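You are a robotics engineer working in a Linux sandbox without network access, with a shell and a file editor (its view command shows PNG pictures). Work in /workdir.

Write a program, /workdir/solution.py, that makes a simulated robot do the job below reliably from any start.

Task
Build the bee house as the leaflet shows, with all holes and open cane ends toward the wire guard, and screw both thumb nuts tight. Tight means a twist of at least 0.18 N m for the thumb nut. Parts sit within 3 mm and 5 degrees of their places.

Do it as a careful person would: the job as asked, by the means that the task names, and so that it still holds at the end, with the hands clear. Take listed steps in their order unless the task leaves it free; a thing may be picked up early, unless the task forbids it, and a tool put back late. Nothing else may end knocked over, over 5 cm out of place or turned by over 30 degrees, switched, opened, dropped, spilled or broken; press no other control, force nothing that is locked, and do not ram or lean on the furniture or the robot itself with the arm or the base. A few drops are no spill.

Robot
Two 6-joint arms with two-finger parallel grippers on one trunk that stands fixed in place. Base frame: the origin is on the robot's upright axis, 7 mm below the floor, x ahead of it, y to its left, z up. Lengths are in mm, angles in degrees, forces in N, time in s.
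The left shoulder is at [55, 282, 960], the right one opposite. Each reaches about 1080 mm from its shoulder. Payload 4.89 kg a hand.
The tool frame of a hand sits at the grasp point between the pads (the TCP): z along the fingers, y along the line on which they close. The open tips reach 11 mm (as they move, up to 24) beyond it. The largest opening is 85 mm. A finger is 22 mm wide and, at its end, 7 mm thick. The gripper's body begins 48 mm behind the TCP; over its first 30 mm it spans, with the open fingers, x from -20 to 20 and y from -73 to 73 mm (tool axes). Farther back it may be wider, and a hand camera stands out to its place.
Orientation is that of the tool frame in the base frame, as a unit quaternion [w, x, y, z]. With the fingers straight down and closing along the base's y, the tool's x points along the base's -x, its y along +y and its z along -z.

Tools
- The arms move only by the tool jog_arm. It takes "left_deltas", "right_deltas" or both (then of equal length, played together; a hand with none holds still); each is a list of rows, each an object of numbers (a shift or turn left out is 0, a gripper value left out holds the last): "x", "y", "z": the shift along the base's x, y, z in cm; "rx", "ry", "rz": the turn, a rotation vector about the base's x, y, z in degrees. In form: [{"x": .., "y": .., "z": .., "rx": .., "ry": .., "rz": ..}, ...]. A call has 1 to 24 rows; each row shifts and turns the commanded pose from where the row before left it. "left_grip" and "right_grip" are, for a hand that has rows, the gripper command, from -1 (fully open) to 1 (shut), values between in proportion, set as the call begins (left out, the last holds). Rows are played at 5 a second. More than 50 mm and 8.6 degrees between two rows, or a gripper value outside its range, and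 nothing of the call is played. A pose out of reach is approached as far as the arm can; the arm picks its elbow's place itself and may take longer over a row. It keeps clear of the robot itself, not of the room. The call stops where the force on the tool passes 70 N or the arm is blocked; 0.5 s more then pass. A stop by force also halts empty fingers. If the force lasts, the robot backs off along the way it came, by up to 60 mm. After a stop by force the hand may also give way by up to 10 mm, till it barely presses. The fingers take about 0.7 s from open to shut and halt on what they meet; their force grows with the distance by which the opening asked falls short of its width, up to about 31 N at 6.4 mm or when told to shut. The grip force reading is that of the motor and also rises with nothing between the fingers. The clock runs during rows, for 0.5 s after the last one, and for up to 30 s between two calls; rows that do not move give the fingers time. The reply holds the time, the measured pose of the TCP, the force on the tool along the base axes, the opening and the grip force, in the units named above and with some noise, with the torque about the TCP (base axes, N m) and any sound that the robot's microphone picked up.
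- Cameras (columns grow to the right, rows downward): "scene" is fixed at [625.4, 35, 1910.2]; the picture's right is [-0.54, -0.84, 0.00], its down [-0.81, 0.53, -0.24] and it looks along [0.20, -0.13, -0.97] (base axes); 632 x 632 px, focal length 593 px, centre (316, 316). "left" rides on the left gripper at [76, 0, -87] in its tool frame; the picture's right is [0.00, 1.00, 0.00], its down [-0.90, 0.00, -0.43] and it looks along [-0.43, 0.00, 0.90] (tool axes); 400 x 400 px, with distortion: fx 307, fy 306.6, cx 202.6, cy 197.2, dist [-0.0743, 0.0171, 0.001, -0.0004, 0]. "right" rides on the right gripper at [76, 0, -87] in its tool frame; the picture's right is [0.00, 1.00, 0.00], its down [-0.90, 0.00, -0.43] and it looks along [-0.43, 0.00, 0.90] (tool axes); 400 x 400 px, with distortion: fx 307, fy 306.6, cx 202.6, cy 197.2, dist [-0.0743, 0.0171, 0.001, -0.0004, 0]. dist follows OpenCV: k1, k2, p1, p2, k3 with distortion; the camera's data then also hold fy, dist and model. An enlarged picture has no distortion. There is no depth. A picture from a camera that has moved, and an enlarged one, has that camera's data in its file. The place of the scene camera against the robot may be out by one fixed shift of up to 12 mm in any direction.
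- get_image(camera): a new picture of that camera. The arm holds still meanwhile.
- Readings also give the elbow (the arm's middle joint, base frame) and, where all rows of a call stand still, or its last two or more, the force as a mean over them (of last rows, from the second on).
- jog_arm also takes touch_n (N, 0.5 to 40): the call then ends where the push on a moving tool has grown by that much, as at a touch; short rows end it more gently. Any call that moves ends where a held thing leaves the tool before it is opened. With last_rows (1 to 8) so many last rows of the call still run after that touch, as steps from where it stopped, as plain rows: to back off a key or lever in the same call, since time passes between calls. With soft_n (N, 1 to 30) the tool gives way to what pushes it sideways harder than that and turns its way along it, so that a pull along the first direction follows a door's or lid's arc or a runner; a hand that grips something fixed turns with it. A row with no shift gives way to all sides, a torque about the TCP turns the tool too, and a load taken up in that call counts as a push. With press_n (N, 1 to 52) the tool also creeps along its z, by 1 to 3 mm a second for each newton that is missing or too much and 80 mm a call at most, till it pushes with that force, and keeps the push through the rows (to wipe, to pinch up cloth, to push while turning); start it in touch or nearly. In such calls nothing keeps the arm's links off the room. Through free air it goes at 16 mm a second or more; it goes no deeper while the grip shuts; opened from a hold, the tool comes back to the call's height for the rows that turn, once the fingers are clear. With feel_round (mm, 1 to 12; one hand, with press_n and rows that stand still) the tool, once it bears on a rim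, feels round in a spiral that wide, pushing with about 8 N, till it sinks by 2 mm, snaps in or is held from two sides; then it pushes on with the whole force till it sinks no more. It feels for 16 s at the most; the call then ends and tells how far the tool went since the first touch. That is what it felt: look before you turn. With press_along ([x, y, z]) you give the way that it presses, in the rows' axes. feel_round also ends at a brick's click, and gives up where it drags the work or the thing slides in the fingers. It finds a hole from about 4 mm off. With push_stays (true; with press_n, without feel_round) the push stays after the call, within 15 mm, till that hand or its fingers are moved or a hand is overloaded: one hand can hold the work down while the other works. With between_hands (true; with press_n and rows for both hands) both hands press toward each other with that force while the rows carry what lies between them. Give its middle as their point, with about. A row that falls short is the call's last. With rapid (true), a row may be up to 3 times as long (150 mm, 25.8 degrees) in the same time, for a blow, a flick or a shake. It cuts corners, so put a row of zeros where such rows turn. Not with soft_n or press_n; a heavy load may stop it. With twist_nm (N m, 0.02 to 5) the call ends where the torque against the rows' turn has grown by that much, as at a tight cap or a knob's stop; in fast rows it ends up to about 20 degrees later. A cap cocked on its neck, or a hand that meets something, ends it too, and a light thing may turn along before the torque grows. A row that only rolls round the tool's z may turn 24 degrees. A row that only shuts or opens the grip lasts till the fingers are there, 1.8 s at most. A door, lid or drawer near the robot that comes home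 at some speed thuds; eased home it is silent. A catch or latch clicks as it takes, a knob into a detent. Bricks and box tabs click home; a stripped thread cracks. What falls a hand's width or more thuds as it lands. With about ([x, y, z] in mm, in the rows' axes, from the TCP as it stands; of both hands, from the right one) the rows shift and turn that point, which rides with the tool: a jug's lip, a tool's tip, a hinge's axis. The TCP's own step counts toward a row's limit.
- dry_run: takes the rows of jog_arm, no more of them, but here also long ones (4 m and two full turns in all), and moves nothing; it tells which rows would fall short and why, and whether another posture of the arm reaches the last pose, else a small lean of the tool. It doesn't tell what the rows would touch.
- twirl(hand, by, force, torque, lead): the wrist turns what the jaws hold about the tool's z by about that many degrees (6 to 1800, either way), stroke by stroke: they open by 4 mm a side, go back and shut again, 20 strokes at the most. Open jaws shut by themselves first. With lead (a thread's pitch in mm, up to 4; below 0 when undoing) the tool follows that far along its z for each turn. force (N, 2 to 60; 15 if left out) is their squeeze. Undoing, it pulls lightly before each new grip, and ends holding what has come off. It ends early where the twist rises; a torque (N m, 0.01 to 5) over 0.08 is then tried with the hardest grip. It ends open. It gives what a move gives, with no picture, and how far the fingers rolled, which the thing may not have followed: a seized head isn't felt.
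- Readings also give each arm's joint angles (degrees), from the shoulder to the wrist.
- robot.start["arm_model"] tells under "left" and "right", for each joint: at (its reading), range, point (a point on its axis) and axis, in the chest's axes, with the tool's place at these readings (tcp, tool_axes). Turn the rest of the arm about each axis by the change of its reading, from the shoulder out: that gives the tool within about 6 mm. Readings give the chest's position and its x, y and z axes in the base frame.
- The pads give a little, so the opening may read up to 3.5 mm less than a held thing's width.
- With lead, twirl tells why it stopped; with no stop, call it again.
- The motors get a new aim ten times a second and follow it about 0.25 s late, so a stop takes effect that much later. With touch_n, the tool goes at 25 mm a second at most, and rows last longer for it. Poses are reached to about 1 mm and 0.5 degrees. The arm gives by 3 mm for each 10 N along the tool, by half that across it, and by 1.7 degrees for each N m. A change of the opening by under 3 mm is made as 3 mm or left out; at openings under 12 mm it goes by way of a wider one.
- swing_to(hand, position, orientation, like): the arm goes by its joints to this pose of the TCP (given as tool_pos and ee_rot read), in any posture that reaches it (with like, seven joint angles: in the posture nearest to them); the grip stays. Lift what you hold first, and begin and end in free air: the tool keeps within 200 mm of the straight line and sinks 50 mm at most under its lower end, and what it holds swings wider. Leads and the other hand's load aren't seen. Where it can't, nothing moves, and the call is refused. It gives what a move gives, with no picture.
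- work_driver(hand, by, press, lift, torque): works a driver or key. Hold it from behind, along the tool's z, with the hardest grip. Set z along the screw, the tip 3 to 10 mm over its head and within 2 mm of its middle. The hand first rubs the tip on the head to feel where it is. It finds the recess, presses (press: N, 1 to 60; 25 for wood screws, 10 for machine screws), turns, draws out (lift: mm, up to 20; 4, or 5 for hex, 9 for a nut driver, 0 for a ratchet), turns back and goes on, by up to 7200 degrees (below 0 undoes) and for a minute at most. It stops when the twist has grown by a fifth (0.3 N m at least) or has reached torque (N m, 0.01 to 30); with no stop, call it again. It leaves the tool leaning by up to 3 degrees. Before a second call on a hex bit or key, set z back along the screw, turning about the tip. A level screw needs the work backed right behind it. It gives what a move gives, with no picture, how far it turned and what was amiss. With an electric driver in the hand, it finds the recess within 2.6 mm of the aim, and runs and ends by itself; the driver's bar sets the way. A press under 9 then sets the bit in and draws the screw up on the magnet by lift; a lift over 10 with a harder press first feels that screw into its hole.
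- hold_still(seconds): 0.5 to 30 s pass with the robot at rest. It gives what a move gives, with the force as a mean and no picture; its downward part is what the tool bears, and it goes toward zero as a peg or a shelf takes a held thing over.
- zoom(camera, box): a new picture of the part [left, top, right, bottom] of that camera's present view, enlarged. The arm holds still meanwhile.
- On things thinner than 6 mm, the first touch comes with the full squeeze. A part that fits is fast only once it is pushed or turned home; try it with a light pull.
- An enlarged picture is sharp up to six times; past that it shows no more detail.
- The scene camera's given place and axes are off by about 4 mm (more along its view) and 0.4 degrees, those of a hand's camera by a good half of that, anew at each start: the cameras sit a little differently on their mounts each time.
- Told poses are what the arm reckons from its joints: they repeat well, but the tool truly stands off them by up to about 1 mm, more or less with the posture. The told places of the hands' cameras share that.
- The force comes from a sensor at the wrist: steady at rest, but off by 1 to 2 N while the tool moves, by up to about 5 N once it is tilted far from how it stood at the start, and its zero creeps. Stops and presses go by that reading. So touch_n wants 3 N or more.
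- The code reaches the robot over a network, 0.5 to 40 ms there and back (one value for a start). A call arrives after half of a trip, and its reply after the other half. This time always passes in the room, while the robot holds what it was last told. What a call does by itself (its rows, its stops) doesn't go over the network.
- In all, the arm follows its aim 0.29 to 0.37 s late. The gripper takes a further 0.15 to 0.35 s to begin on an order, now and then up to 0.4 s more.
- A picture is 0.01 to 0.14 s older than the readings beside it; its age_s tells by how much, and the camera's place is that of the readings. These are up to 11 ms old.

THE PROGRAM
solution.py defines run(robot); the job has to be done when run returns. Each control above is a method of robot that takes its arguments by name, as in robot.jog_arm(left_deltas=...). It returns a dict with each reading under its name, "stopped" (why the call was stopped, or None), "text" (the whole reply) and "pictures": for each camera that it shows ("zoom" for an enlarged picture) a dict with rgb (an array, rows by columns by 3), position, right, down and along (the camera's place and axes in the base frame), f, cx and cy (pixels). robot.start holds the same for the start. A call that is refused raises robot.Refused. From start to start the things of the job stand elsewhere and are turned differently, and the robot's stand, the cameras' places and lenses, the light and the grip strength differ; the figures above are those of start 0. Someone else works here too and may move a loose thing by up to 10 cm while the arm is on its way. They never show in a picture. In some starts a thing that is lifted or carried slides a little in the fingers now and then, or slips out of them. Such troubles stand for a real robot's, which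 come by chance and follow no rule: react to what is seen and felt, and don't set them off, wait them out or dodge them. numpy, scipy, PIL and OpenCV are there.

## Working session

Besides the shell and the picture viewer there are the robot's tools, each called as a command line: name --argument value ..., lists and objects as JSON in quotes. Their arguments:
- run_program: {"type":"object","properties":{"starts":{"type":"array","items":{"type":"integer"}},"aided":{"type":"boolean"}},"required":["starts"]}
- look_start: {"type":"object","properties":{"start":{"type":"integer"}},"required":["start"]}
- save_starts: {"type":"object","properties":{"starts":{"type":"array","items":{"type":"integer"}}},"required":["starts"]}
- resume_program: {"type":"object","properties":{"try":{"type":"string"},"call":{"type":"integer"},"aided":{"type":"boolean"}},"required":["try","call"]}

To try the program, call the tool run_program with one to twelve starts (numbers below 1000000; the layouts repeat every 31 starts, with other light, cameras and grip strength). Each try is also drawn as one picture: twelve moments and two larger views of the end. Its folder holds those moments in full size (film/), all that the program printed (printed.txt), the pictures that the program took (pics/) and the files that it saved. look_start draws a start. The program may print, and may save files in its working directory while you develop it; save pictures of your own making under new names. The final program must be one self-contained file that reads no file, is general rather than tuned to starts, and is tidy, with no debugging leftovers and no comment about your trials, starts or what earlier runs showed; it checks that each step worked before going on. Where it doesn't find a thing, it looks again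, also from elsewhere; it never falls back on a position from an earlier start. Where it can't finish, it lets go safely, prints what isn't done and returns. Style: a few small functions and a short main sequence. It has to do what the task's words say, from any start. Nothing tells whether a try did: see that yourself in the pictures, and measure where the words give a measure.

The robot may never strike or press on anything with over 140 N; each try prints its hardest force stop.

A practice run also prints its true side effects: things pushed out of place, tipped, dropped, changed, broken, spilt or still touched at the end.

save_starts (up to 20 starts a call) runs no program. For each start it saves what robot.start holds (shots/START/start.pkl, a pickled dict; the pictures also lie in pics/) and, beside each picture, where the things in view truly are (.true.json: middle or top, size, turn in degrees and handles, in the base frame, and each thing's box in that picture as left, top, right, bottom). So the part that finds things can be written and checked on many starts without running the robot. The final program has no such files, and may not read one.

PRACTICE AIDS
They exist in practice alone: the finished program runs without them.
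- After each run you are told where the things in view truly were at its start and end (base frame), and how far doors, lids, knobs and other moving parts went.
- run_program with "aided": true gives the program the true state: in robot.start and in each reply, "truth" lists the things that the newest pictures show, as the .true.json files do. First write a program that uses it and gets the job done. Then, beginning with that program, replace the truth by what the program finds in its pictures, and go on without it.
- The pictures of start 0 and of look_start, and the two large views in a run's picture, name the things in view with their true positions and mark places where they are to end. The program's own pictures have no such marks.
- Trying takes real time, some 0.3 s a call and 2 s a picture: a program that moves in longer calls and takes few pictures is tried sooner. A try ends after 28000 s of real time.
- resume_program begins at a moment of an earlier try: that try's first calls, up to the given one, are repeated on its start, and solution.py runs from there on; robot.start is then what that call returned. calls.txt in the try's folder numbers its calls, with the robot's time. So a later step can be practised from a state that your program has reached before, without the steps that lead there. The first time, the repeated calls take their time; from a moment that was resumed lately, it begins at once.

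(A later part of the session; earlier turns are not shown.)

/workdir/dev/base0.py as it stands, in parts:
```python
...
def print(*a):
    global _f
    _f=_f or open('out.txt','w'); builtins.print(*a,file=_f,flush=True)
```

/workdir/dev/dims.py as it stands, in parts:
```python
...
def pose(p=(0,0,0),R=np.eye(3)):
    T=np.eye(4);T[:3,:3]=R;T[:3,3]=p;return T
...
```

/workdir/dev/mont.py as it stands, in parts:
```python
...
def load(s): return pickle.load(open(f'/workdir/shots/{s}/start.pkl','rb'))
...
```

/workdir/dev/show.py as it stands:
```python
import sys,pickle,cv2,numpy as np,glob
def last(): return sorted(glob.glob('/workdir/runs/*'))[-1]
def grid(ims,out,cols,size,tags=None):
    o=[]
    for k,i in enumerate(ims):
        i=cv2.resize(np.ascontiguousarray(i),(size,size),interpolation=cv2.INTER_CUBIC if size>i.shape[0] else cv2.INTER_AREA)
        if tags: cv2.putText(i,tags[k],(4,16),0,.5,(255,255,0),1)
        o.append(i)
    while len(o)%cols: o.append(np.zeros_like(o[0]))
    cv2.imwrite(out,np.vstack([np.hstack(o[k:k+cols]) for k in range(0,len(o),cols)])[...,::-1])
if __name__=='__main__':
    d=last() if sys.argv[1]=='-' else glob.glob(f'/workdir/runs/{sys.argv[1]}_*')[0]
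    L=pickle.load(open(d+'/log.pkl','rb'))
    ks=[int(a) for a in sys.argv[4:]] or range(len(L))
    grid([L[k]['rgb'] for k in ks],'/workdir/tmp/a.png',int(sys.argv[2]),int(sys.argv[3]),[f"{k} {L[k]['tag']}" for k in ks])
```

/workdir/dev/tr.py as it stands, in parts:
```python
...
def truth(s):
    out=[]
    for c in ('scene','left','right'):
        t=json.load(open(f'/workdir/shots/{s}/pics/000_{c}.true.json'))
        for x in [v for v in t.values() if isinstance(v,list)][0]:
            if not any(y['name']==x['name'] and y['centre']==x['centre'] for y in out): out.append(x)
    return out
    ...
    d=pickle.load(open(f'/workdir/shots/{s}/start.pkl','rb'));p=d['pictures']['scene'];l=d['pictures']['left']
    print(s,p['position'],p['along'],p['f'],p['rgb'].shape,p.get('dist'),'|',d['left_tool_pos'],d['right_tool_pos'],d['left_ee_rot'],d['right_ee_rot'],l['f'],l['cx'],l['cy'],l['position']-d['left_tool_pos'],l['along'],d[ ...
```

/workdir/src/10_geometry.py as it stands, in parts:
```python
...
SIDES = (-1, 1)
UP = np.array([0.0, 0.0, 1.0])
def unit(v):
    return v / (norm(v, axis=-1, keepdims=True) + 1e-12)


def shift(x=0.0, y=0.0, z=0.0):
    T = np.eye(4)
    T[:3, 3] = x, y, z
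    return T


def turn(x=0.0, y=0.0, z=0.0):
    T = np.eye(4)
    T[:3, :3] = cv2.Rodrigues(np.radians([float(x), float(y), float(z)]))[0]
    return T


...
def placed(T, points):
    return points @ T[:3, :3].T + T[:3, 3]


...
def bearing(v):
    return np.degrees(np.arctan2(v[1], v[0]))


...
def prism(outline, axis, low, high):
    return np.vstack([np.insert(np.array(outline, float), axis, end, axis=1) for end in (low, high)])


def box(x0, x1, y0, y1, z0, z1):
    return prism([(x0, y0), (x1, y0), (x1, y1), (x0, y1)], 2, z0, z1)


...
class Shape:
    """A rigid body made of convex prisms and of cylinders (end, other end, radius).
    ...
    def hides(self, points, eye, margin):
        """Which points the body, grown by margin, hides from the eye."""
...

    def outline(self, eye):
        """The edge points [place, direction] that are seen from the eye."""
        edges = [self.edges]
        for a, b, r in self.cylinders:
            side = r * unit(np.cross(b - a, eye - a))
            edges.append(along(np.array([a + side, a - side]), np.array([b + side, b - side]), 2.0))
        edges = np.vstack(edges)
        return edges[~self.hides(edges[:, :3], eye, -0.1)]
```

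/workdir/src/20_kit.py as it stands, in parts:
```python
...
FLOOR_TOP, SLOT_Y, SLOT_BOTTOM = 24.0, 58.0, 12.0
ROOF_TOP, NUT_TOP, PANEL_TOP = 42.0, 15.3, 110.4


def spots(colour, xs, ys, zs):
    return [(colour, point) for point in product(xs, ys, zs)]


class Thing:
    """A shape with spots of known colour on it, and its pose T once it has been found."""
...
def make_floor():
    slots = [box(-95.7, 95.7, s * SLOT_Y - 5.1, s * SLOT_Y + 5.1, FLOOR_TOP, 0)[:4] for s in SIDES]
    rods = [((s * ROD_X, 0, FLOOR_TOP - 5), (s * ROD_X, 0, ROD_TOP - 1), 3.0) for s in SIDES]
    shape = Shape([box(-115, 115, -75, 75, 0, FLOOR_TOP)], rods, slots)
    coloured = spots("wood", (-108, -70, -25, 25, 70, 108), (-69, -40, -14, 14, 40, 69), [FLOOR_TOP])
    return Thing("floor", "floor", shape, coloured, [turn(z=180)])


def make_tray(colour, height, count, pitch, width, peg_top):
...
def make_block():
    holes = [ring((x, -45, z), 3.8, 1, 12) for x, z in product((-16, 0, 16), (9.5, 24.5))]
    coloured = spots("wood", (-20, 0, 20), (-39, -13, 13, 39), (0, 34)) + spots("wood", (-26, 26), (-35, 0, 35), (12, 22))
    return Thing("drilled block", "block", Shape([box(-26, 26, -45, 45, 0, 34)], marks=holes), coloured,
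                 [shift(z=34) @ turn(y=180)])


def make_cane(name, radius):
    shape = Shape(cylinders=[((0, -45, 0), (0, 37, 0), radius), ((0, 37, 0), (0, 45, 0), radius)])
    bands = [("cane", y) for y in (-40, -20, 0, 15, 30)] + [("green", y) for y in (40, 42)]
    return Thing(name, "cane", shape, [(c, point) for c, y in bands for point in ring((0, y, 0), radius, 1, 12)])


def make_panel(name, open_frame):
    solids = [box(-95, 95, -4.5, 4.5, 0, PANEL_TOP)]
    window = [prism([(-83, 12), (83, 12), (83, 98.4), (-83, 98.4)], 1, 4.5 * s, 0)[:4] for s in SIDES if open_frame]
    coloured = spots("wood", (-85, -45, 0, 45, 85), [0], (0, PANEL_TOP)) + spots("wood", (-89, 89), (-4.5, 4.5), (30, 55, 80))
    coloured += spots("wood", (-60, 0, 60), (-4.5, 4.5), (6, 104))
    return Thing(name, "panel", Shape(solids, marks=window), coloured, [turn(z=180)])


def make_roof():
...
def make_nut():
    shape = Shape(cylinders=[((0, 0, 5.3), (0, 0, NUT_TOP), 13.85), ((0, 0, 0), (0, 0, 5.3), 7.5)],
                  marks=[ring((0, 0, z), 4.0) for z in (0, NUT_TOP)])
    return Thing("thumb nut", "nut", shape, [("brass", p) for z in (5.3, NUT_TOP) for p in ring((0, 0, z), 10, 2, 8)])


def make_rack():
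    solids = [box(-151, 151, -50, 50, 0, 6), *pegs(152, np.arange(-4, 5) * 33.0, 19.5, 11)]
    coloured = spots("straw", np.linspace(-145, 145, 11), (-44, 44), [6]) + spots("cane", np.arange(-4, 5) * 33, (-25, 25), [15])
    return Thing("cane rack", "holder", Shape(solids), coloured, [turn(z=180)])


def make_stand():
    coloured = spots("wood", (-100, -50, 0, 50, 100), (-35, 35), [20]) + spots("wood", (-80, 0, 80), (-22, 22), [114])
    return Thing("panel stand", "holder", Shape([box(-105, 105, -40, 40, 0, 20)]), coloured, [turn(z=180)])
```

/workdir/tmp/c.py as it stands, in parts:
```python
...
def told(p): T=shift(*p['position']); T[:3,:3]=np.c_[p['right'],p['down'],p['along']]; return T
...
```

View /workdir/tmp/a.png

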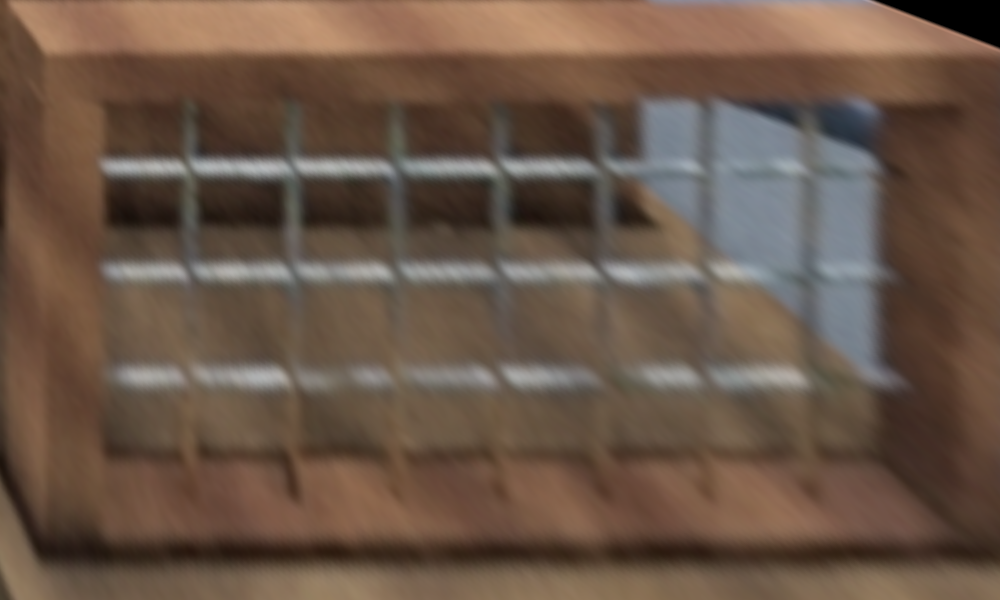

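```bash
cd /workdir; python3 - <<'E'
import re
s=open('src/20_kit.py').read()
s=s.replace('''ROOF_TOP, NUT_TOP, PANEL_TOP = 42.0, 15.3, 110.4
''','''ROOF_TOP, NUT_TOP, PANEL_TOP = 42.0, 15.3, 110.4
COLOURS = {  # lowest and highest hue, lowest and highest saturation
    "red": (-15, 12, 0.3, 1), "wood": (10, 42, 0.2, 0.8), "yellow": (36, 62, 0.45, 1), "brass": (34, 70, 0.22, 1),
    "cane": (34, 68, 0.15, 0.75), "straw": (12, 68, 0.15, 0.8), "green": (80, 175, 0.17, 1),
    "blue": (192, 232, 0.3, 1), "paper": (0, 360, 0, 0.17)}
''')
s=s.replace('''    coloured = spots("wood", (-85, -45''','''    window += [np.array([(-80, 0, z), (80, 0, z)]) for z in (38, 59, 80) if open_frame]
    coloured = spots("wood", (-85, -45''')
s=s.replace('''    solids = [box(-95, 95, -4.5, 4.5, 0, PANEL_TOP)]
    window = [prism([(-83, 12), (83, 12), (83, 98.4), (-83, 98.4)], 1, 4.5 * s, 0)[:4] for s in SIDES if open_frame]
    window += [np.array([(-80, 0, z), (80, 0, z)]) for z in (38, 59, 80) if open_frame]
''','''    solids, wires = [box(-95, 95, -4.5, 4.5, 0, PANEL_TOP)], []
    if open_frame:
        solids = [box(-95, 95, -4.5, 4.5, *z) for z in ((0, 16), (100.4, PANEL_TOP))]
        solids += [box(83 * s, 95 * s, -4.5, 4.5, 0, PANEL_TOP) for s in SIDES]
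        wires = [np.array([(-80, 0, z), (80, 0, z)]) for z in (37.5, 58.5, 79.5)]
''').replace("marks=window","marks=wires")
s+='''def make_leaflet():
    sheet = [("paper", (x, 0.5 * s, 0.866 * s)) for x, s in product((-204, -100, 0, 100, 204), (5, 100, 200, 294))]
    return Thing("leaflet", "holder", Shape([prism([(0, 0), (150, 260), (150, 0)], 0, -210, 210)]), sheet)


'''
open('src/20_kit.py','w').write(s)
E
cat > src/30_vision.py <<'E'
# -------------------------------------------------------------------------------------- vision

ON_TABLE = np.array([8, 8, 0.01, 0.001, 0.001, 6])
COARSE, FINE = (5, 3, 2, 1.2), (2.5, 1.5, 0.8, 0.6)


class Mount:
    """How a camera truly sits, against its told place."""

    def __init__(self):
        self.T = np.eye(4)


class View:
    """One picture, with its camera and the things that may hide each other in it."""

    def __init__(self, picture, mount, things):
        self.mount, self.things, self.f = mount, things, picture["f"]
        self.centre = np.array([picture["cx"], picture["cy"]]) - 0.5
        self.told = shift(*picture["position"])
        self.told[:3, :3] = Rotation.from_matrix(np.c_[picture["right"], picture["down"], picture["along"]]).as_matrix()
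        self.image = cv2.GaussianBlur(picture["rgb"].astype("f4"), (0, 0), 0.8)
        self.size = np.array(self.image.shape[1::-1])
        hue, saturation, value = cv2.split(cv2.cvtColor(self.image, cv2.COLOR_RGB2HSV))
        self.masks = np.array([((hue - h0) % 360 <= h1 - h0) & (saturation >= s0) & (saturation <= s1) & (value > 25)
                               for h0, h1, s0, s1 in COLOURS.values()])
        self.masks[-1] &= value > 0.8 * np.percentile(value, 98)
        self.gaps = self.edge_distances()

    def edge_distances(self):
        """For each of 12 directions, how far each pixel is from an edge that runs that way."""
        dx, dy = cv2.Sobel(self.image, -1, 1, 0), cv2.Sobel(self.image, -1, 0, 1)
        across = np.degrees(np.arctan2(2 * (dx * dy).sum(2), (dx * dx - dy * dy).sum(2))) / 2
        edge = cv2.Canny(self.image.astype("u1"), 22, 45, L2gradient=True) > 0
        away = [~(edge & (abs((across - way) % 180 - 90) < 20)) for way in range(0, 180, 15)]
        return np.array([cv2.distanceTransform(a.astype("u1"), cv2.DIST_L2, 3) for a in away])

    @property
    def T(self):
        return self.told @ self.mount.T

    def pixels(self, points):
        """The pixels of points, and the size of a pixel at each."""
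        q = placed(inv(self.T), points)
        scale = np.maximum(q[..., 2], 1) / self.f
        return q[..., :2] / scale[..., None] + self.centre, scale

    def ways(self, edges):
        return unit(self.pixels(edges[:, :3] + 0.1 * edges[:, 3:])[0] - self.pixels(edges[:, :3])[0])

    def inside(self, pixels, border=4):
        return ((pixels >= border) & (pixels < self.size - 1 - border)).all(-1)

    def read(self, maps, layers, points, outside):
        pixels = self.pixels(points)[0]
        u, v = np.moveaxis(np.clip(pixels + 0.5, 0, self.size - 1).astype(int), -1, 0)
        return np.where(self.inside(pixels, 0), maps[layers, v, u], outside)

    def shows(self, points, thing, own_margin=None):
        shown = self.inside(self.pixels(points)[0])
        for other in self.things:
            if other is not thing and other.T is not None:
                shown[shown] = ~hidden_by(other, points[shown], self.T[:3, 3], 2 if other.kind == "robot" else 0.3)
        if own_margin is not None:
            shown[shown] = ~hidden_by(thing, points[shown], self.T[:3, 3], own_margin)
        return shown


def hidden_by(thing, points, eye, margin):
    rays = unit(points - eye)
    hidden = norm(np.cross(rays, thing.middle - eye), axis=1) < thing.shape.radius + 3
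    if hidden.any():
        back = inv(thing.T)
        hidden[hidden] = thing.shape.hides(placed(back, points[hidden]), placed(back, eye), margin)
    return hidden


def placed_edges(T, edges):
    return np.c_[placed(T, edges[:, :3]), edges[:, 3:] @ T[:3, :3].T]


class Sight:
    """The edges of one thing in one view, and where the picture has them."""

    def __init__(self, view, thing):
        self.view, self.thing = view, thing
        edges = thing.shape.outline(placed(inv(thing.T), view.T[:3, 3]))
        self.edges = edges[view.shows(placed(thing.T, edges[:, :3]), thing)]
        self.trust = np.where(self.edges[:, 2] < thing.shape.low[2] + 0.1, 0.3, 1.0)

    def match(self, reach):
        """Look across each edge for the nearest strong change of colour, about reach mm far."""
        edges = placed_edges(self.thing.T, self.edges)
        pixels, scale = self.view.pixels(edges[:, :3])
        way = self.view.ways(edges)
        self.normal, self.width = way[:, ::-1] * [1, -1], max(1.5, reach / np.median(scale))
        steps = np.arange(-2 * self.width - 1, 2 * self.width + 1.1, 0.5)
        line = pixels[:, None] + self.normal[:, None] * steps[:, None]
        colour = np.mean([cv2.remap(self.view.image, (line + k * way[:, None]).astype("f4"), None, cv2.INTER_CUBIC,
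                                    borderMode=cv2.BORDER_REPLICATE) for k in (-1.2, 0, 1.2)], axis=0)
        slope = norm(colour[:, 2:] - colour[:, :-2], axis=2)
        before, here, after = slope[:, :-2], slope[:, 1:-1], slope[:, 2:]
        merit = ((here > before) & (here >= after) & (here > 5)) * here * np.exp(-0.5 * (steps[2:-2] / self.width) ** 2)
        best = np.arange(len(edges)), merit.argmax(1)
        fine = 0.25 * (before - after)[best] / np.minimum((before - 2 * here + after)[best], -1e-6)
        self.found = merit[best] > 0
        self.target = pixels + self.normal * (self.found * (steps[2:-2][best[1]] + fine))[:, None]

    def misses(self):
        """How many pixels each edge point is off, and how that grows as the point shifts."""
        points = placed(self.thing.T, self.edges[:, :3])
        pixels, scale = self.view.pixels(points)
        depth = -((pixels - self.view.centre) * self.normal).sum(1) / self.view.f
        growth = np.c_[self.normal, depth] / scale[:, None] @ self.view.T[:3, :3].T
        return ((pixels - self.target) * self.normal).sum(1), points, growth, scale

    def hits(self):
        miss, _, _, scale = self.misses()
        return self.found & (abs(miss) < np.maximum(1.0, 0.6 / scale))


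def fit(pairs, freedoms, reaches=FINE):
    """Move things and camera mounts till the edges of the (view, thing) pairs match the pictures.

    A freedom is (bodies that move as one, the frame they move in, the likely size of the move).
    Returns for each visible edge point whether the picture has an edge there."""
    sights = [sight for sight in (Sight(*pair) for pair in pairs) if len(sight.edges) > 5]
    stiffness = np.concatenate([spread for _, _, spread in freedoms]) ** -2.0
    total = np.zeros(len(stiffness))
    for reach, softness in product(reaches, (0.9, 0.5, 0.35)):
        H, b = np.diag(stiffness), stiffness * total
        for sight in sights:
            if softness == 0.9:
                sight.match(reach)
            miss, points, growth, scale = sight.misses()
            J = np.hstack([((sight.thing in bodies) - (sight.view.mount in bodies))
                           * levers(sight.view.T if frame is None else frame, points, growth)
                           for bodies, frame, _ in freedoms])
            weight = sight.found * sight.trust / (1 + (miss / (softness * sight.width)) ** 2) ** 2 / (1 + (0.4 / scale) ** 2)
            H, b = H + J.T @ (J * weight[:, None]), b + J.T @ (weight * miss)
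        change = -np.linalg.solve(H, b)
        total += change
        for (bodies, frame, _), step in zip(freedoms, change.reshape(-1, 6)):
            move = shift(*step[:3]) @ turn(*step[3:])
            for body in bodies:
                body.T = body.T @ move if frame is None else frame @ move @ inv(frame) @ body.T
    return np.concatenate([sight.hits() for sight in sights] + [np.zeros(3, bool)])


def levers(frame, points, growth):
    return np.c_[growth @ frame[:3, :3], np.radians(np.cross(points - frame[:3, 3], growth) @ frame[:3, :3])]


def put(things, T):
    """Move things as one, so that the first comes to the pose T."""
    move = T @ inv(things[0].T)
    for thing in things:
        thing.T = move @ thing.T


def features(things, T, eye):
    """Some edge points and coloured spots that the eye would see with the first thing at T."""
    move = T @ inv(things[0].T)
    eye = placed(inv(move), eye)
    edges = np.vstack([placed_edges(t.T, t.shape.contours(placed(inv(t.T), eye))) for t in things])
    edges = edges[::1 + len(edges) // 260]
    points = np.vstack([edges[:, :3]] + [placed(t.T, t.spots) for t in things])
    shown = ~np.any([hidden_by(t, points, eye, -0.5) for t in things], axis=0)
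    lines, dots = shown[:len(edges)], shown[len(edges):]
    colours = np.concatenate([t.colours for t in things])
    return placed_edges(move, edges[lines]), placed(move, points[len(edges):][dots]), colours[dots]


def guesses(view, things, poses, shifts, slack):
    """Score the things at each pose and shift by colours and edges; the best shift of each pose."""
    found, middle = [], shifts.mean(0)
    for T in poses:
        edges, dots, colours = features(things, T, view.T[:3, 3] - middle)
        if len(edges) == 0 or len(dots) == 0:
            continue
        tint = view.read(view.masks, colours, dots + shifts[:, None], 0.5).mean(1)
        likely = np.flatnonzero(tint > max(0.55, tint.max() - 0.25))
        if len(likely):
            there = placed_edges(shift(*middle), edges)
            ways = np.round(bearing(view.ways(there).T) / 15).astype(int) % 12
            gaps = view.read(view.gaps, ways, edges[:, :3] + shifts[likely, None], 999) * view.pixels(there[:, :3])[1]
            score = tint[likely] ** 2 * np.maximum(0, 1 - gaps / slack).mean(1)
            found.append((score.max(), shift(*shifts[likely[score.argmax()]]) @ T))
    return found


def best_guess(view, things, found, spread=ON_TABLE, count=4):
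    """Fit the best few guesses, leave the things at the best of those and return its merit."""
    tried, fitted, corners = [], [(0.0, things[0].T)], things[0].shape.corners
    for _, T in sorted(found, key=lambda guess: -guess[0]):
        if len(tried) < count and all(abs(placed(T, corners) - other).max() > 10 for other in tried):
            tried.append(placed(T, corners))
            put(things, T)
            hits = fit([(view, t) for t in things], [(things, shift(*things[0].middle), spread)], COARSE)
            fitted.append((hits.sum() / (len(hits) + 10) * tint_of(view, things) ** 2, things[0].T))
    merit, T = max(fitted, key=lambda guess: guess[0])
    put(things, T)
    return merit


def tint_of(view, things):
    """The share of the things' visible spots that have the right colour."""
    right = [np.zeros(0)]
    for thing in things:
        points = placed(thing.T, thing.spots)
        shown = view.shows(points, thing, -0.5)
        right.append(view.read(view.masks, thing.colours[shown], points[shown], 0))
    return np.concatenate(right).sum() / max(4, sum(map(len, right)))


def grid(xs, ys, z=0.0):
    return np.array([(x, y, z) for x in xs for y in ys], float)


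def search_table(view, things, table, rests=(np.eye(4),), spread=ON_TABLE):
    """Search all of the table that the view shows, outside the things that are known already."""
    first = things[0]
    step = 3 if first.kind in ("nut", "cane") else 5
    places = grid(np.arange(450, 1300, step), np.arange(-950, 950, step), table)
    tops = places + UP * np.median(first.spots[:, 2] - first.shape.low[2])
    likely = view.read(view.masks, np.bincount(first.colours).argmax(), tops, 0) > 0
    if first.name == "leaflet":
        likely |= view.read(view.masks, -1, places + [20, 0, 30], 0) > 0
    for other in view.things:
        if other not in things and other.T is not None:
            likely[likely] = ~hidden_by(other, tops[likely], view.T[:3, 3], 4)
    places = places[likely]
    yaws = [0] if first.kind == "nut" else np.arange(-180, 0 if first.kind != "cane" else 180, 4)
    poses = [turn(z=yaw) @ shift(z=-placed(rest, first.shape.corners)[:, 2].min()) @ rest for rest in rests for yaw in yaws]
    cells = np.unique(places // 200, axis=0, return_inverse=True)[1].ravel()
    found = [g for cell in set(cells) if (cells == cell).sum() > 6 for g in guesses(view, things, poses, places[cells == cell], 8)]
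    return best_guess(view, things, found, spread)


E
python3 - <<'E'
s=open('/workdir/src/10_geometry.py').read()
s=s.replace('''    def outline(self, eye):
        """The edge points [place, direction] that are seen from the eye."""
''','''    def contours(self, eye):
        """The edge points [place, direction], with the sides that cylinders show to the eye."""
''').replace('''        edges = np.vstack(edges)
        return edges[~self.hides''','''        return np.vstack(edges)

    def outline(self, eye):
        edges = self.contours(eye)
        return edges[~self.hides''')
open('/workdir/src/10_geometry.py','w').write(s)
E
cat > dev/lib.py <<'E'
import sys,glob,pickle,time; sys.path.insert(0,'/workdir/dev')
exec(compile(''.join(open(f).read() for f in sorted(glob.glob('/workdir/src/*.py'))),'/workdir/tmp/all.py','exec'))
open('/workdir/tmp/all.py','w').write(''.join(open(f).read() for f in sorted(glob.glob('/workdir/src/*.py'))))
from tr import truth; from mont import load
from show import grid as tiles, last
np.set_printoptions(suppress=True,precision=2,linewidth=200)
def overlay(view,things,size=800):
    k=size/view.size[0]; im=cv2.resize(view.image,(size,size),interpolation=cv2.INTER_CUBIC).clip(0,255).astype('u1')
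    for t in things:
        if t.T is None: continue
        s=Sight(view,t)
        if len(s.edges)<3: continue
        s.match(.8)
        for q,h in zip(view.pixels(placed(t.T,s.edges[:,:3]))[0],s.hits()): cv2.circle(im,tuple((((q+.5)*k-.5)*16).astype(int)),20,(0,255,255) if h else (255,0,255),-1,cv2.LINE_AA,4)
    return im
E
cat > dev/coarse.py <<'E'
from lib import *
out={};ims=[]
for s in eval(sys.argv[1]):
    t0=time.time(); p=load(s)['pictures']['scene']; TH=[]; v=View(p,Mount(),TH); T=truth(s); res=[]
    G=[[make_leaflet()],[make_roof()],[make_tray('green',44,2,72,52,17)],[make_tray('yellow',30,4,35,18,15.5)],[make_tray('blue',25,5,29,13,14.5)],[make_floor()],
       [make_rack()]+[make_cane('c',7.8) for i in range(9)],[make_stand(),make_panel('p',0),make_panel('p',0)],[make_block()],[make_block()],[make_nut()],[make_nut()]]
    for g in G:
        g[0].T=np.eye(4)
        for i,t in enumerate(g[1:]): t.T=shift(33*(i-4),0,13.8) if t.kind=='cane' else shift(0,44*i-22,6)
        m=search_table(v,g,740); TH+=g; res.append('%s %.2f'%(g[0].name[:5],m))
        if m<.25:
            for t in g: t.T=None
    print(s,' '.join(res),'%.1fs'%(time.time()-t0),flush=True)
    out[s]=[(t.name,t.T) for t in TH]; ims.append(overlay(v,TH))
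    pickle.dump(out[s],open(f'/workdir/tmp/coarse{s}.pkl','wb')); cv2.imwrite(f'/workdir/tmp/coarse{s}.png',ims[-1][...,::-1])
E
export OMP_NUM_THREADS=1 OPENBLAS_NUM_THREADS=1; python3 dev/coarse.py "range(0,32,2)" > tmp/o1 2>&1 & python3 dev/coarse.py "range(1,32,2)" > tmp/o2 2>&1; wait; sort -n tmp/o1 tmp/o2
```

```text
0 leafl 0.52 roof 0.83 green 0.86 yello 0.85 blue  0.89 floor 0.90 cane  0.45 panel 0.92 drill 0.93 drill 0.86 thumb 0.78 thumb 0.73 11.8s
1 leafl 0.51 roof 0.90 green 0.76 yello 0.83 blue  0.90 floor 0.89 cane  0.40 panel 0.70 drill 0.75 drill 0.26 thumb 0.76 thumb 0.74 17.3s
2 leafl 0.73 roof 0.75 green 0.78 yello 0.86 blue  0.95 floor 0.86 cane  0.40 panel 0.73 drill 0.92 drill 0.88 thumb 0.83 thumb 0.81 12.5s
3 leafl 0.64 roof 0.94 green 0.78 yello 0.93 blue  0.90 floor 0.91 cane  0.42 panel 0.81 drill 0.23 drill 0.23 thumb 0.75 thumb 0.72 10.5s
4 leafl 0.55 roof 0.95 green 0.88 yello 0.84 blue  0.94 floor 0.86 cane  0.40 panel 0.75 drill 0.86 drill 0.79 thumb 0.82 thumb 0.76 14.9s
5 leafl 0.49 roof 0.62 green 0.82 yello 0.82 blue  0.82 floor 0.93 cane  0.31 panel 0.77 drill 0.31 drill 0.37 thumb 0.73 thumb 0.70 8.9s
6 leafl 0.62 roof 0.77 green 0.82 yello 0.83 blue  0.88 floor 0.91 cane  0.22 panel 0.75 drill 0.95 drill 0.76 thumb 0.73 thumb 0.23 29.1s
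7 leafl 0.78 roof 0.96 green 0.88 yello 0.91 blue  0.90 floor 0.84 cane  0.29 panel 0.75 drill 0.91 drill 0.76 thumb 0.83 thumb 0.82 29.8s
8 leafl 0.53 roof 0.94 green 0.82 yello 0.89 blue  0.88 floor 0.94 cane  0.42 panel 0.61 drill 0.80 drill 0.77 thumb 0.75 thumb 0.76 14.3s
9 leafl 0.76 roof 0.84 green 0.85 yello 0.89 blue  0.86 floor 0.89 cane  0.42 panel 0.81 drill 0.92 drill 0.88 thumb 0.78 thumb 0.73 27.9s
10 leafl 0.52 roof 0.93 green 0.85 yello 0.84 blue  0.87 floor 0.92 cane  0.43 panel 0.45 drill 0.90 drill 0.25 thumb 0.81 thumb 0.75 14.5s
11 leafl 0.68 roof 0.83 green 0.82 yello 0.75 blue  0.57 floor 0.90 cane  0.32 panel 0.80 drill 0.54 drill 0.54 thumb 0.77 thumb 0.72 29.4s
12 leafl 0.89 roof 0.69 green 0.80 yello 0.87 blue  0.10 floor 0.86 cane  0.21 panel 0.27 drill 0.77 drill 0.66 thumb 0.79 thumb 0.73 27.0s
13 leafl 0.57 roof 0.96 green 0.77 yello 0.89 blue  0.89 floor 0.88 cane  0.26 panel 0.69 drill 0.92 drill 0.87 thumb 0.83 thumb 0.51 25.0s
14 leafl 0.81 roof 0.59 green 0.80 yello 0.90 blue  0.83 floor 0.89 cane  0.37 panel 0.74 drill 0.73 drill 0.41 thumb 0.17 thumb 0.17 23.6s
15 leafl 0.62 roof 0.93 green 0.82 yello 0.78 blue  0.80 floor 0.93 cane  0.29 panel 0.78 drill 0.82 drill 0.66 thumb 0.73 thumb 0.71 20.2s
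16 leafl 0.98 roof 0.84 green 0.84 yello 0.89 blue  0.91 floor 0.91 cane  0.40 panel 0.72 drill 0.94 drill 0.87 thumb 0.75 thumb 0.70 27.6s
17 leafl 0.63 roof 0.97 green 0.80 yello 0.87 blue  0.40 floor 0.93 cane  0.37 panel 0.78 drill 0.93 drill 0.91 thumb 0.78 thumb 0.74 44.0s
18 leafl 0.55 roof 0.59 green 0.83 yello 0.89 blue  0.24 floor 0.84 cane  0.23 panel 0.81 drill 0.68 drill 0.63 thumb 0.68 thumb 0.37 27.2s
19 leafl 0.70 roof 0.88 green 0.81 yello 0.87 blue  0.20 floor 0.88 cane  0.38 panel 0.83 drill 0.94 drill 0.72 thumb 0.49 thumb 0.10 29.6s
20 leafl 0.66 roof 0.86 green 0.78 yello 0.87 blue  0.89 floor 0.89 cane  0.40 panel 0.68 drill 0.86 drill 0.76 thumb 0.82 thumb 0.83 15.3s
21 leafl 0.49 roof 0.80 green 0.80 yello 0.89 blue  0.89 floor 0.94 cane  0.36 panel 0.27 drill 0.41 drill 0.38 thumb 0.70 thumb 0.16 23.1s
22 leafl 0.57 roof 0.96 green 0.83 yello 0.93 blue  0.90 floor 0.85 cane  0.42 panel 0.84 drill 0.82 drill 0.82 thumb 0.78 thumb 0.76 14.0s
23 leafl 0.77 roof 0.89 green 0.79 yello 0.86 blue  0.82 floor 0.91 cane  0.41 panel 0.79 drill 0.88 drill 0.88 thumb 0.72 thumb 0.72 17.7s
24 leafl 0.70 roof 0.88 green 0.85 yello 0.82 blue  0.71 floor 0.91 cane  0.43 panel 0.83 drill 0.75 drill 0.35 thumb 0.77 thumb 0.72 12.0s
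25 leafl 0.51 roof 0.95 green 0.80 yello 0.84 blue  0.88 floor 0.85 cane  0.35 panel 0.81 drill 0.75 drill 0.33 thumb 0.74 thumb 0.73 11.6s
26 leafl 0.56 roof 0.94 green 0.79 yello 0.92 blue  0.76 floor 0.93 cane  0.26 panel 0.69 drill 0.94 drill 0.80 thumb 0.80 thumb 0.79 14.0s
27 leafl 0.51 roof 0.87 green 0.87 yello 0.88 blue  0.73 floor 0.91 cane  0.28 panel 0.85 drill 0.95 drill 0.72 thumb 0.77 thumb 0.19 25.0s
28 leafl 0.76 roof 0.95 green 0.79 yello 0.86 blue  0.89 floor 0.84 cane  0.37 panel 0.77 drill 0.63 drill 0.23 thumb 0.73 thumb 0.72 12.5s
29 leafl 0.52 roof 0.89 green 0.86 yello 0.90 blue  0.87 floor 0.90 cane  0.41 panel 0.77 drill 0.87 drill 0.83 thumb 0.75 thumb 0.50 11.1s
30 leafl 0.60 roof 0.33 green 0.75 yello 0.81 blue  0.74 floor 0.93 cane  0.34 panel 0.78 drill 0.74 drill 0.59 thumb 0.25 thumb 0.16 21.0s
31 leafl 0.66 roof 0.84 green 0.72 yello 0.50 blue  0.76 floor 0.81 cane  0.37 panel 0.61 drill 0.82 drill 0.51 thumb 0.82 thumb 0.81 19.3s
```

```bash
cd /workdir && ls && ls src dev tmp | head -100 && wc -l src/*.py && cat src/10_geometry.py
```

```text
dev
pics
runs
shots
solution.py
src
start0
tmp
dev:
base0.py
coarse.py
dims.py
lib.py
mont.py
show.py
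tile.py
tr.py

src:
10_geometry.py
20_kit.py
30_vision.py

tmp:
a.png
all.py
b.png
c.py
coarse0.pkl
coarse0.png
coarse1.pkl
coarse1.png
coarse10.pkl
coarse10.png
coarse11.pkl
coarse11.png
coarse12.pkl
coarse12.png
coarse13.pkl
coarse13.png
coarse14.pkl
coarse14.png
coarse15.pkl
coarse15.png
coarse16.pkl
coarse16.png
coarse17.pkl
coarse17.png
coarse18.pkl
coarse18.png
coarse19.pkl
coarse19.png
coarse2.pkl
coarse2.png
coarse20.pkl
coarse20.png
coarse21.pkl
coarse21.png
coarse22.pkl
coarse22.png
coarse23.pkl
coarse23.png
coarse24.pkl
coarse24.png
coarse25.pkl
coarse25.png
coarse26.pkl
coarse26.png
coarse27.pkl
coarse27.png
coarse28.pkl
coarse28.png
coarse29.pkl
coarse29.png
coarse3.pkl
coarse3.png
coarse30.pkl
coarse30.png
coarse31.pkl
coarse31.png
coarse4.pkl
coarse4.png
coarse5.pkl
coarse5.png
coarse6.pkl
coarse6.png
coarse7.pkl
coarse7.png
coarse8.pkl
coarse8.png
coarse9.pkl
coarse9.png
dims.pkl
g.py
m0.png
m1.png
o1
o2
  155 src/10_geometry.py
  111 src/20_kit.py
  239 src/30_vision.py
  505 total
"""Builds the bee house of the leaflet and screws its two thumb nuts tight.

Every part is known by its shape.  The shapes are fitted to the edges in the pictures, which
gives the places of the parts and the errors of the cameras' mounts.  For each step of the
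leaflet a grasp is chosen that is within reach and clear of everything else; the part is then
picked, measured in the hand, lowered by feel and looked at in its place.

Lengths are in mm, angles in degrees, forces in N; poses are 4 x 4 matrices in the base frame.
"""
from functools import lru_cache
from itertools import product

import cv2
import numpy as np
from numpy.linalg import inv, norm
from scipy.spatial import ConvexHull
from scipy.spatial.transform import Rotation


class Trouble(Exception):
    """A step did not work out."""


# ------------------------------------------------------------------------------------ geometry

SIDES = (-1, 1)
UP = np.array([0.0, 0.0, 1.0])


def unit(v):
    return v / (norm(v, axis=-1, keepdims=True) + 1e-12)


def shift(x=0.0, y=0.0, z=0.0):
    T = np.eye(4)
    T[:3, 3] = x, y, z
    return T


def turn(x=0.0, y=0.0, z=0.0):
    T = np.eye(4)
    T[:3, :3] = cv2.Rodrigues(np.radians([float(x), float(y), float(z)]))[0]
    return T


def turn_of(T):
    return Rotation.from_matrix(T[:3, :3]).as_rotvec(degrees=True)


def placed(T, points):
    return points @ T[:3, :3].T + T[:3, 3]


def moved(T, step):
    """T after a step [shift, turn] in base axes about its own origin."""
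    return shift(*(T[:3, 3] + step[:3])) @ turn(*step[3:]) @ shift(*-T[:3, 3]) @ T


def step_between(A, B):
    return np.r_[B[:3, 3] - A[:3, 3], turn_of(B @ inv(A))]


def bearing(v):
    return np.degrees(np.arctan2(v[1], v[0]))


def wrapped(angle):
    return (angle + 180) % 360 - 180


def prism(outline, axis, low, high):
    return np.vstack([np.insert(np.array(outline, float), axis, end, axis=1) for end in (low, high)])


def box(x0, x1, y0, y1, z0, z1):
    return prism([(x0, y0), (x1, y0), (x1, y1), (x0, y1)], 2, z0, z1)


def ring(centre, radius, axis=2, count=20):
    a = np.arange(count) * 2 * np.pi / count
    return np.insert(radius * np.c_[np.cos(a), np.sin(a)], axis, 0, axis=1) + centre


def along(starts, ends, spacing=3.0):
    """Points on straight lines, each with the direction of its line."""
    counts = np.maximum(1, np.round(norm(ends - starts, axis=1) / spacing)).astype(int)
    line = np.repeat(np.arange(len(counts)), counts)
    part = np.concatenate([(np.arange(n) + 0.5) / n for n in counts])[:, None]
    return np.c_[starts[line] + part * (ends - starts)[line], unit(ends - starts)[line]]


def around(loop):
    return along(loop, np.roll(loop, 1, axis=0))


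def prism_edges(corners):
    low, high = np.split(corners, 2)
    return np.vstack([around(low), around(high), along(low, high)])


class Shape:
    """A rigid body made of convex prisms and of cylinders (end, other end, radius).

    marks are closed outlines on its faces, such as the rims of holes."""

    def __init__(self, prisms=(), cylinders=(), marks=()):
        self.cylinders = [(np.array(a, float), np.array(b, float), r) for a, b, r in cylinders]
        drums = [np.vstack([ring(end, r, np.argmax(abs(b - a)), 12) for end in (a, b)]) for a, b, r in self.cylinders]
        rims = [ring(end, 1.01 * r, np.argmax(abs(b - a))) for a, b, r in self.cylinders for end in (a, b)]
        solids = [*prisms, *drums]
        faces = [np.unique(ConvexHull(corners).equations.round(5), axis=0) for corners in solids]
        self.solids = [(f[:, :3].astype("f4"), f[:, 3:].astype("f4")) for f in faces]
        self.corners = np.vstack(solids)
        self.corners = self.corners[ConvexHull(self.corners).vertices]
        self.low, self.high = self.corners.min(0), self.corners.max(0)
        self.middle = (self.low + self.high) / 2
        self.radius = norm(self.corners - self.middle, axis=1).max()
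        self.wire = np.vstack([prism_edges(corners)[:, :3] for corners in solids])
        self.edges = np.vstack([self.outer(prism_edges(p)) for p in prisms] + [around(m) for m in [*marks, *rims]])

    def distance(self, points):
        """How far points are outside the body at least; below 0 inside."""
        columns = points.T.astype("f4")
        return np.min([(normals @ columns + offsets).max(0) for normals, offsets in self.solids], axis=0)

    def outer(self, edges):
        """Those edge points at which the whole body has a corner that juts out."""
        a = np.arange(24)[:, None, None] * np.pi / 12
        u = unit(np.cross(edges[:, 3:], [0.31, 0.57, 0.76]))
        probes = edges[:, :3] + 0.2 * (u * np.cos(a) + np.cross(edges[:, 3:], u) * np.sin(a))
        return edges[(self.distance(probes.reshape(-1, 3)).reshape(24, -1) < 0).sum(0) < 11]

    def hides(self, points, eye, margin):
        """Which points the body, grown by margin, hides from the eye."""
        hidden, columns = np.zeros(len(points), bool), points.T.astype("f4")
        for normals, offsets in self.solids:
            here, there = normals @ columns + offsets - margin, normals @ eye[:, None].astype("f4") + offsets - margin
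            part = here / np.where(here == there, 1e-6, here - there)
            enters = np.where(here > 0, np.where(there > 0, 2, part), 0).max(0)
            hidden |= enters < np.where((here <= 0) & (there > 0), part, 1).min(0)
        return hidden

    def contours(self, eye):
        """The edge points [place, direction], with the sides that cylinders show to the eye."""
        edges = [self.edges]
        for a, b, r in self.cylinders:
            side = r * unit(np.cross(b - a, eye - a))
            edges.append(along(np.array([a + side, a - side]), np.array([b + side, b - side]), 2.0))
        return np.vstack(edges)

    def outline(self, eye):
        edges = self.contours(eye)
        return edges[~self.hides(edges[:, :3], eye, -0.1)]
```

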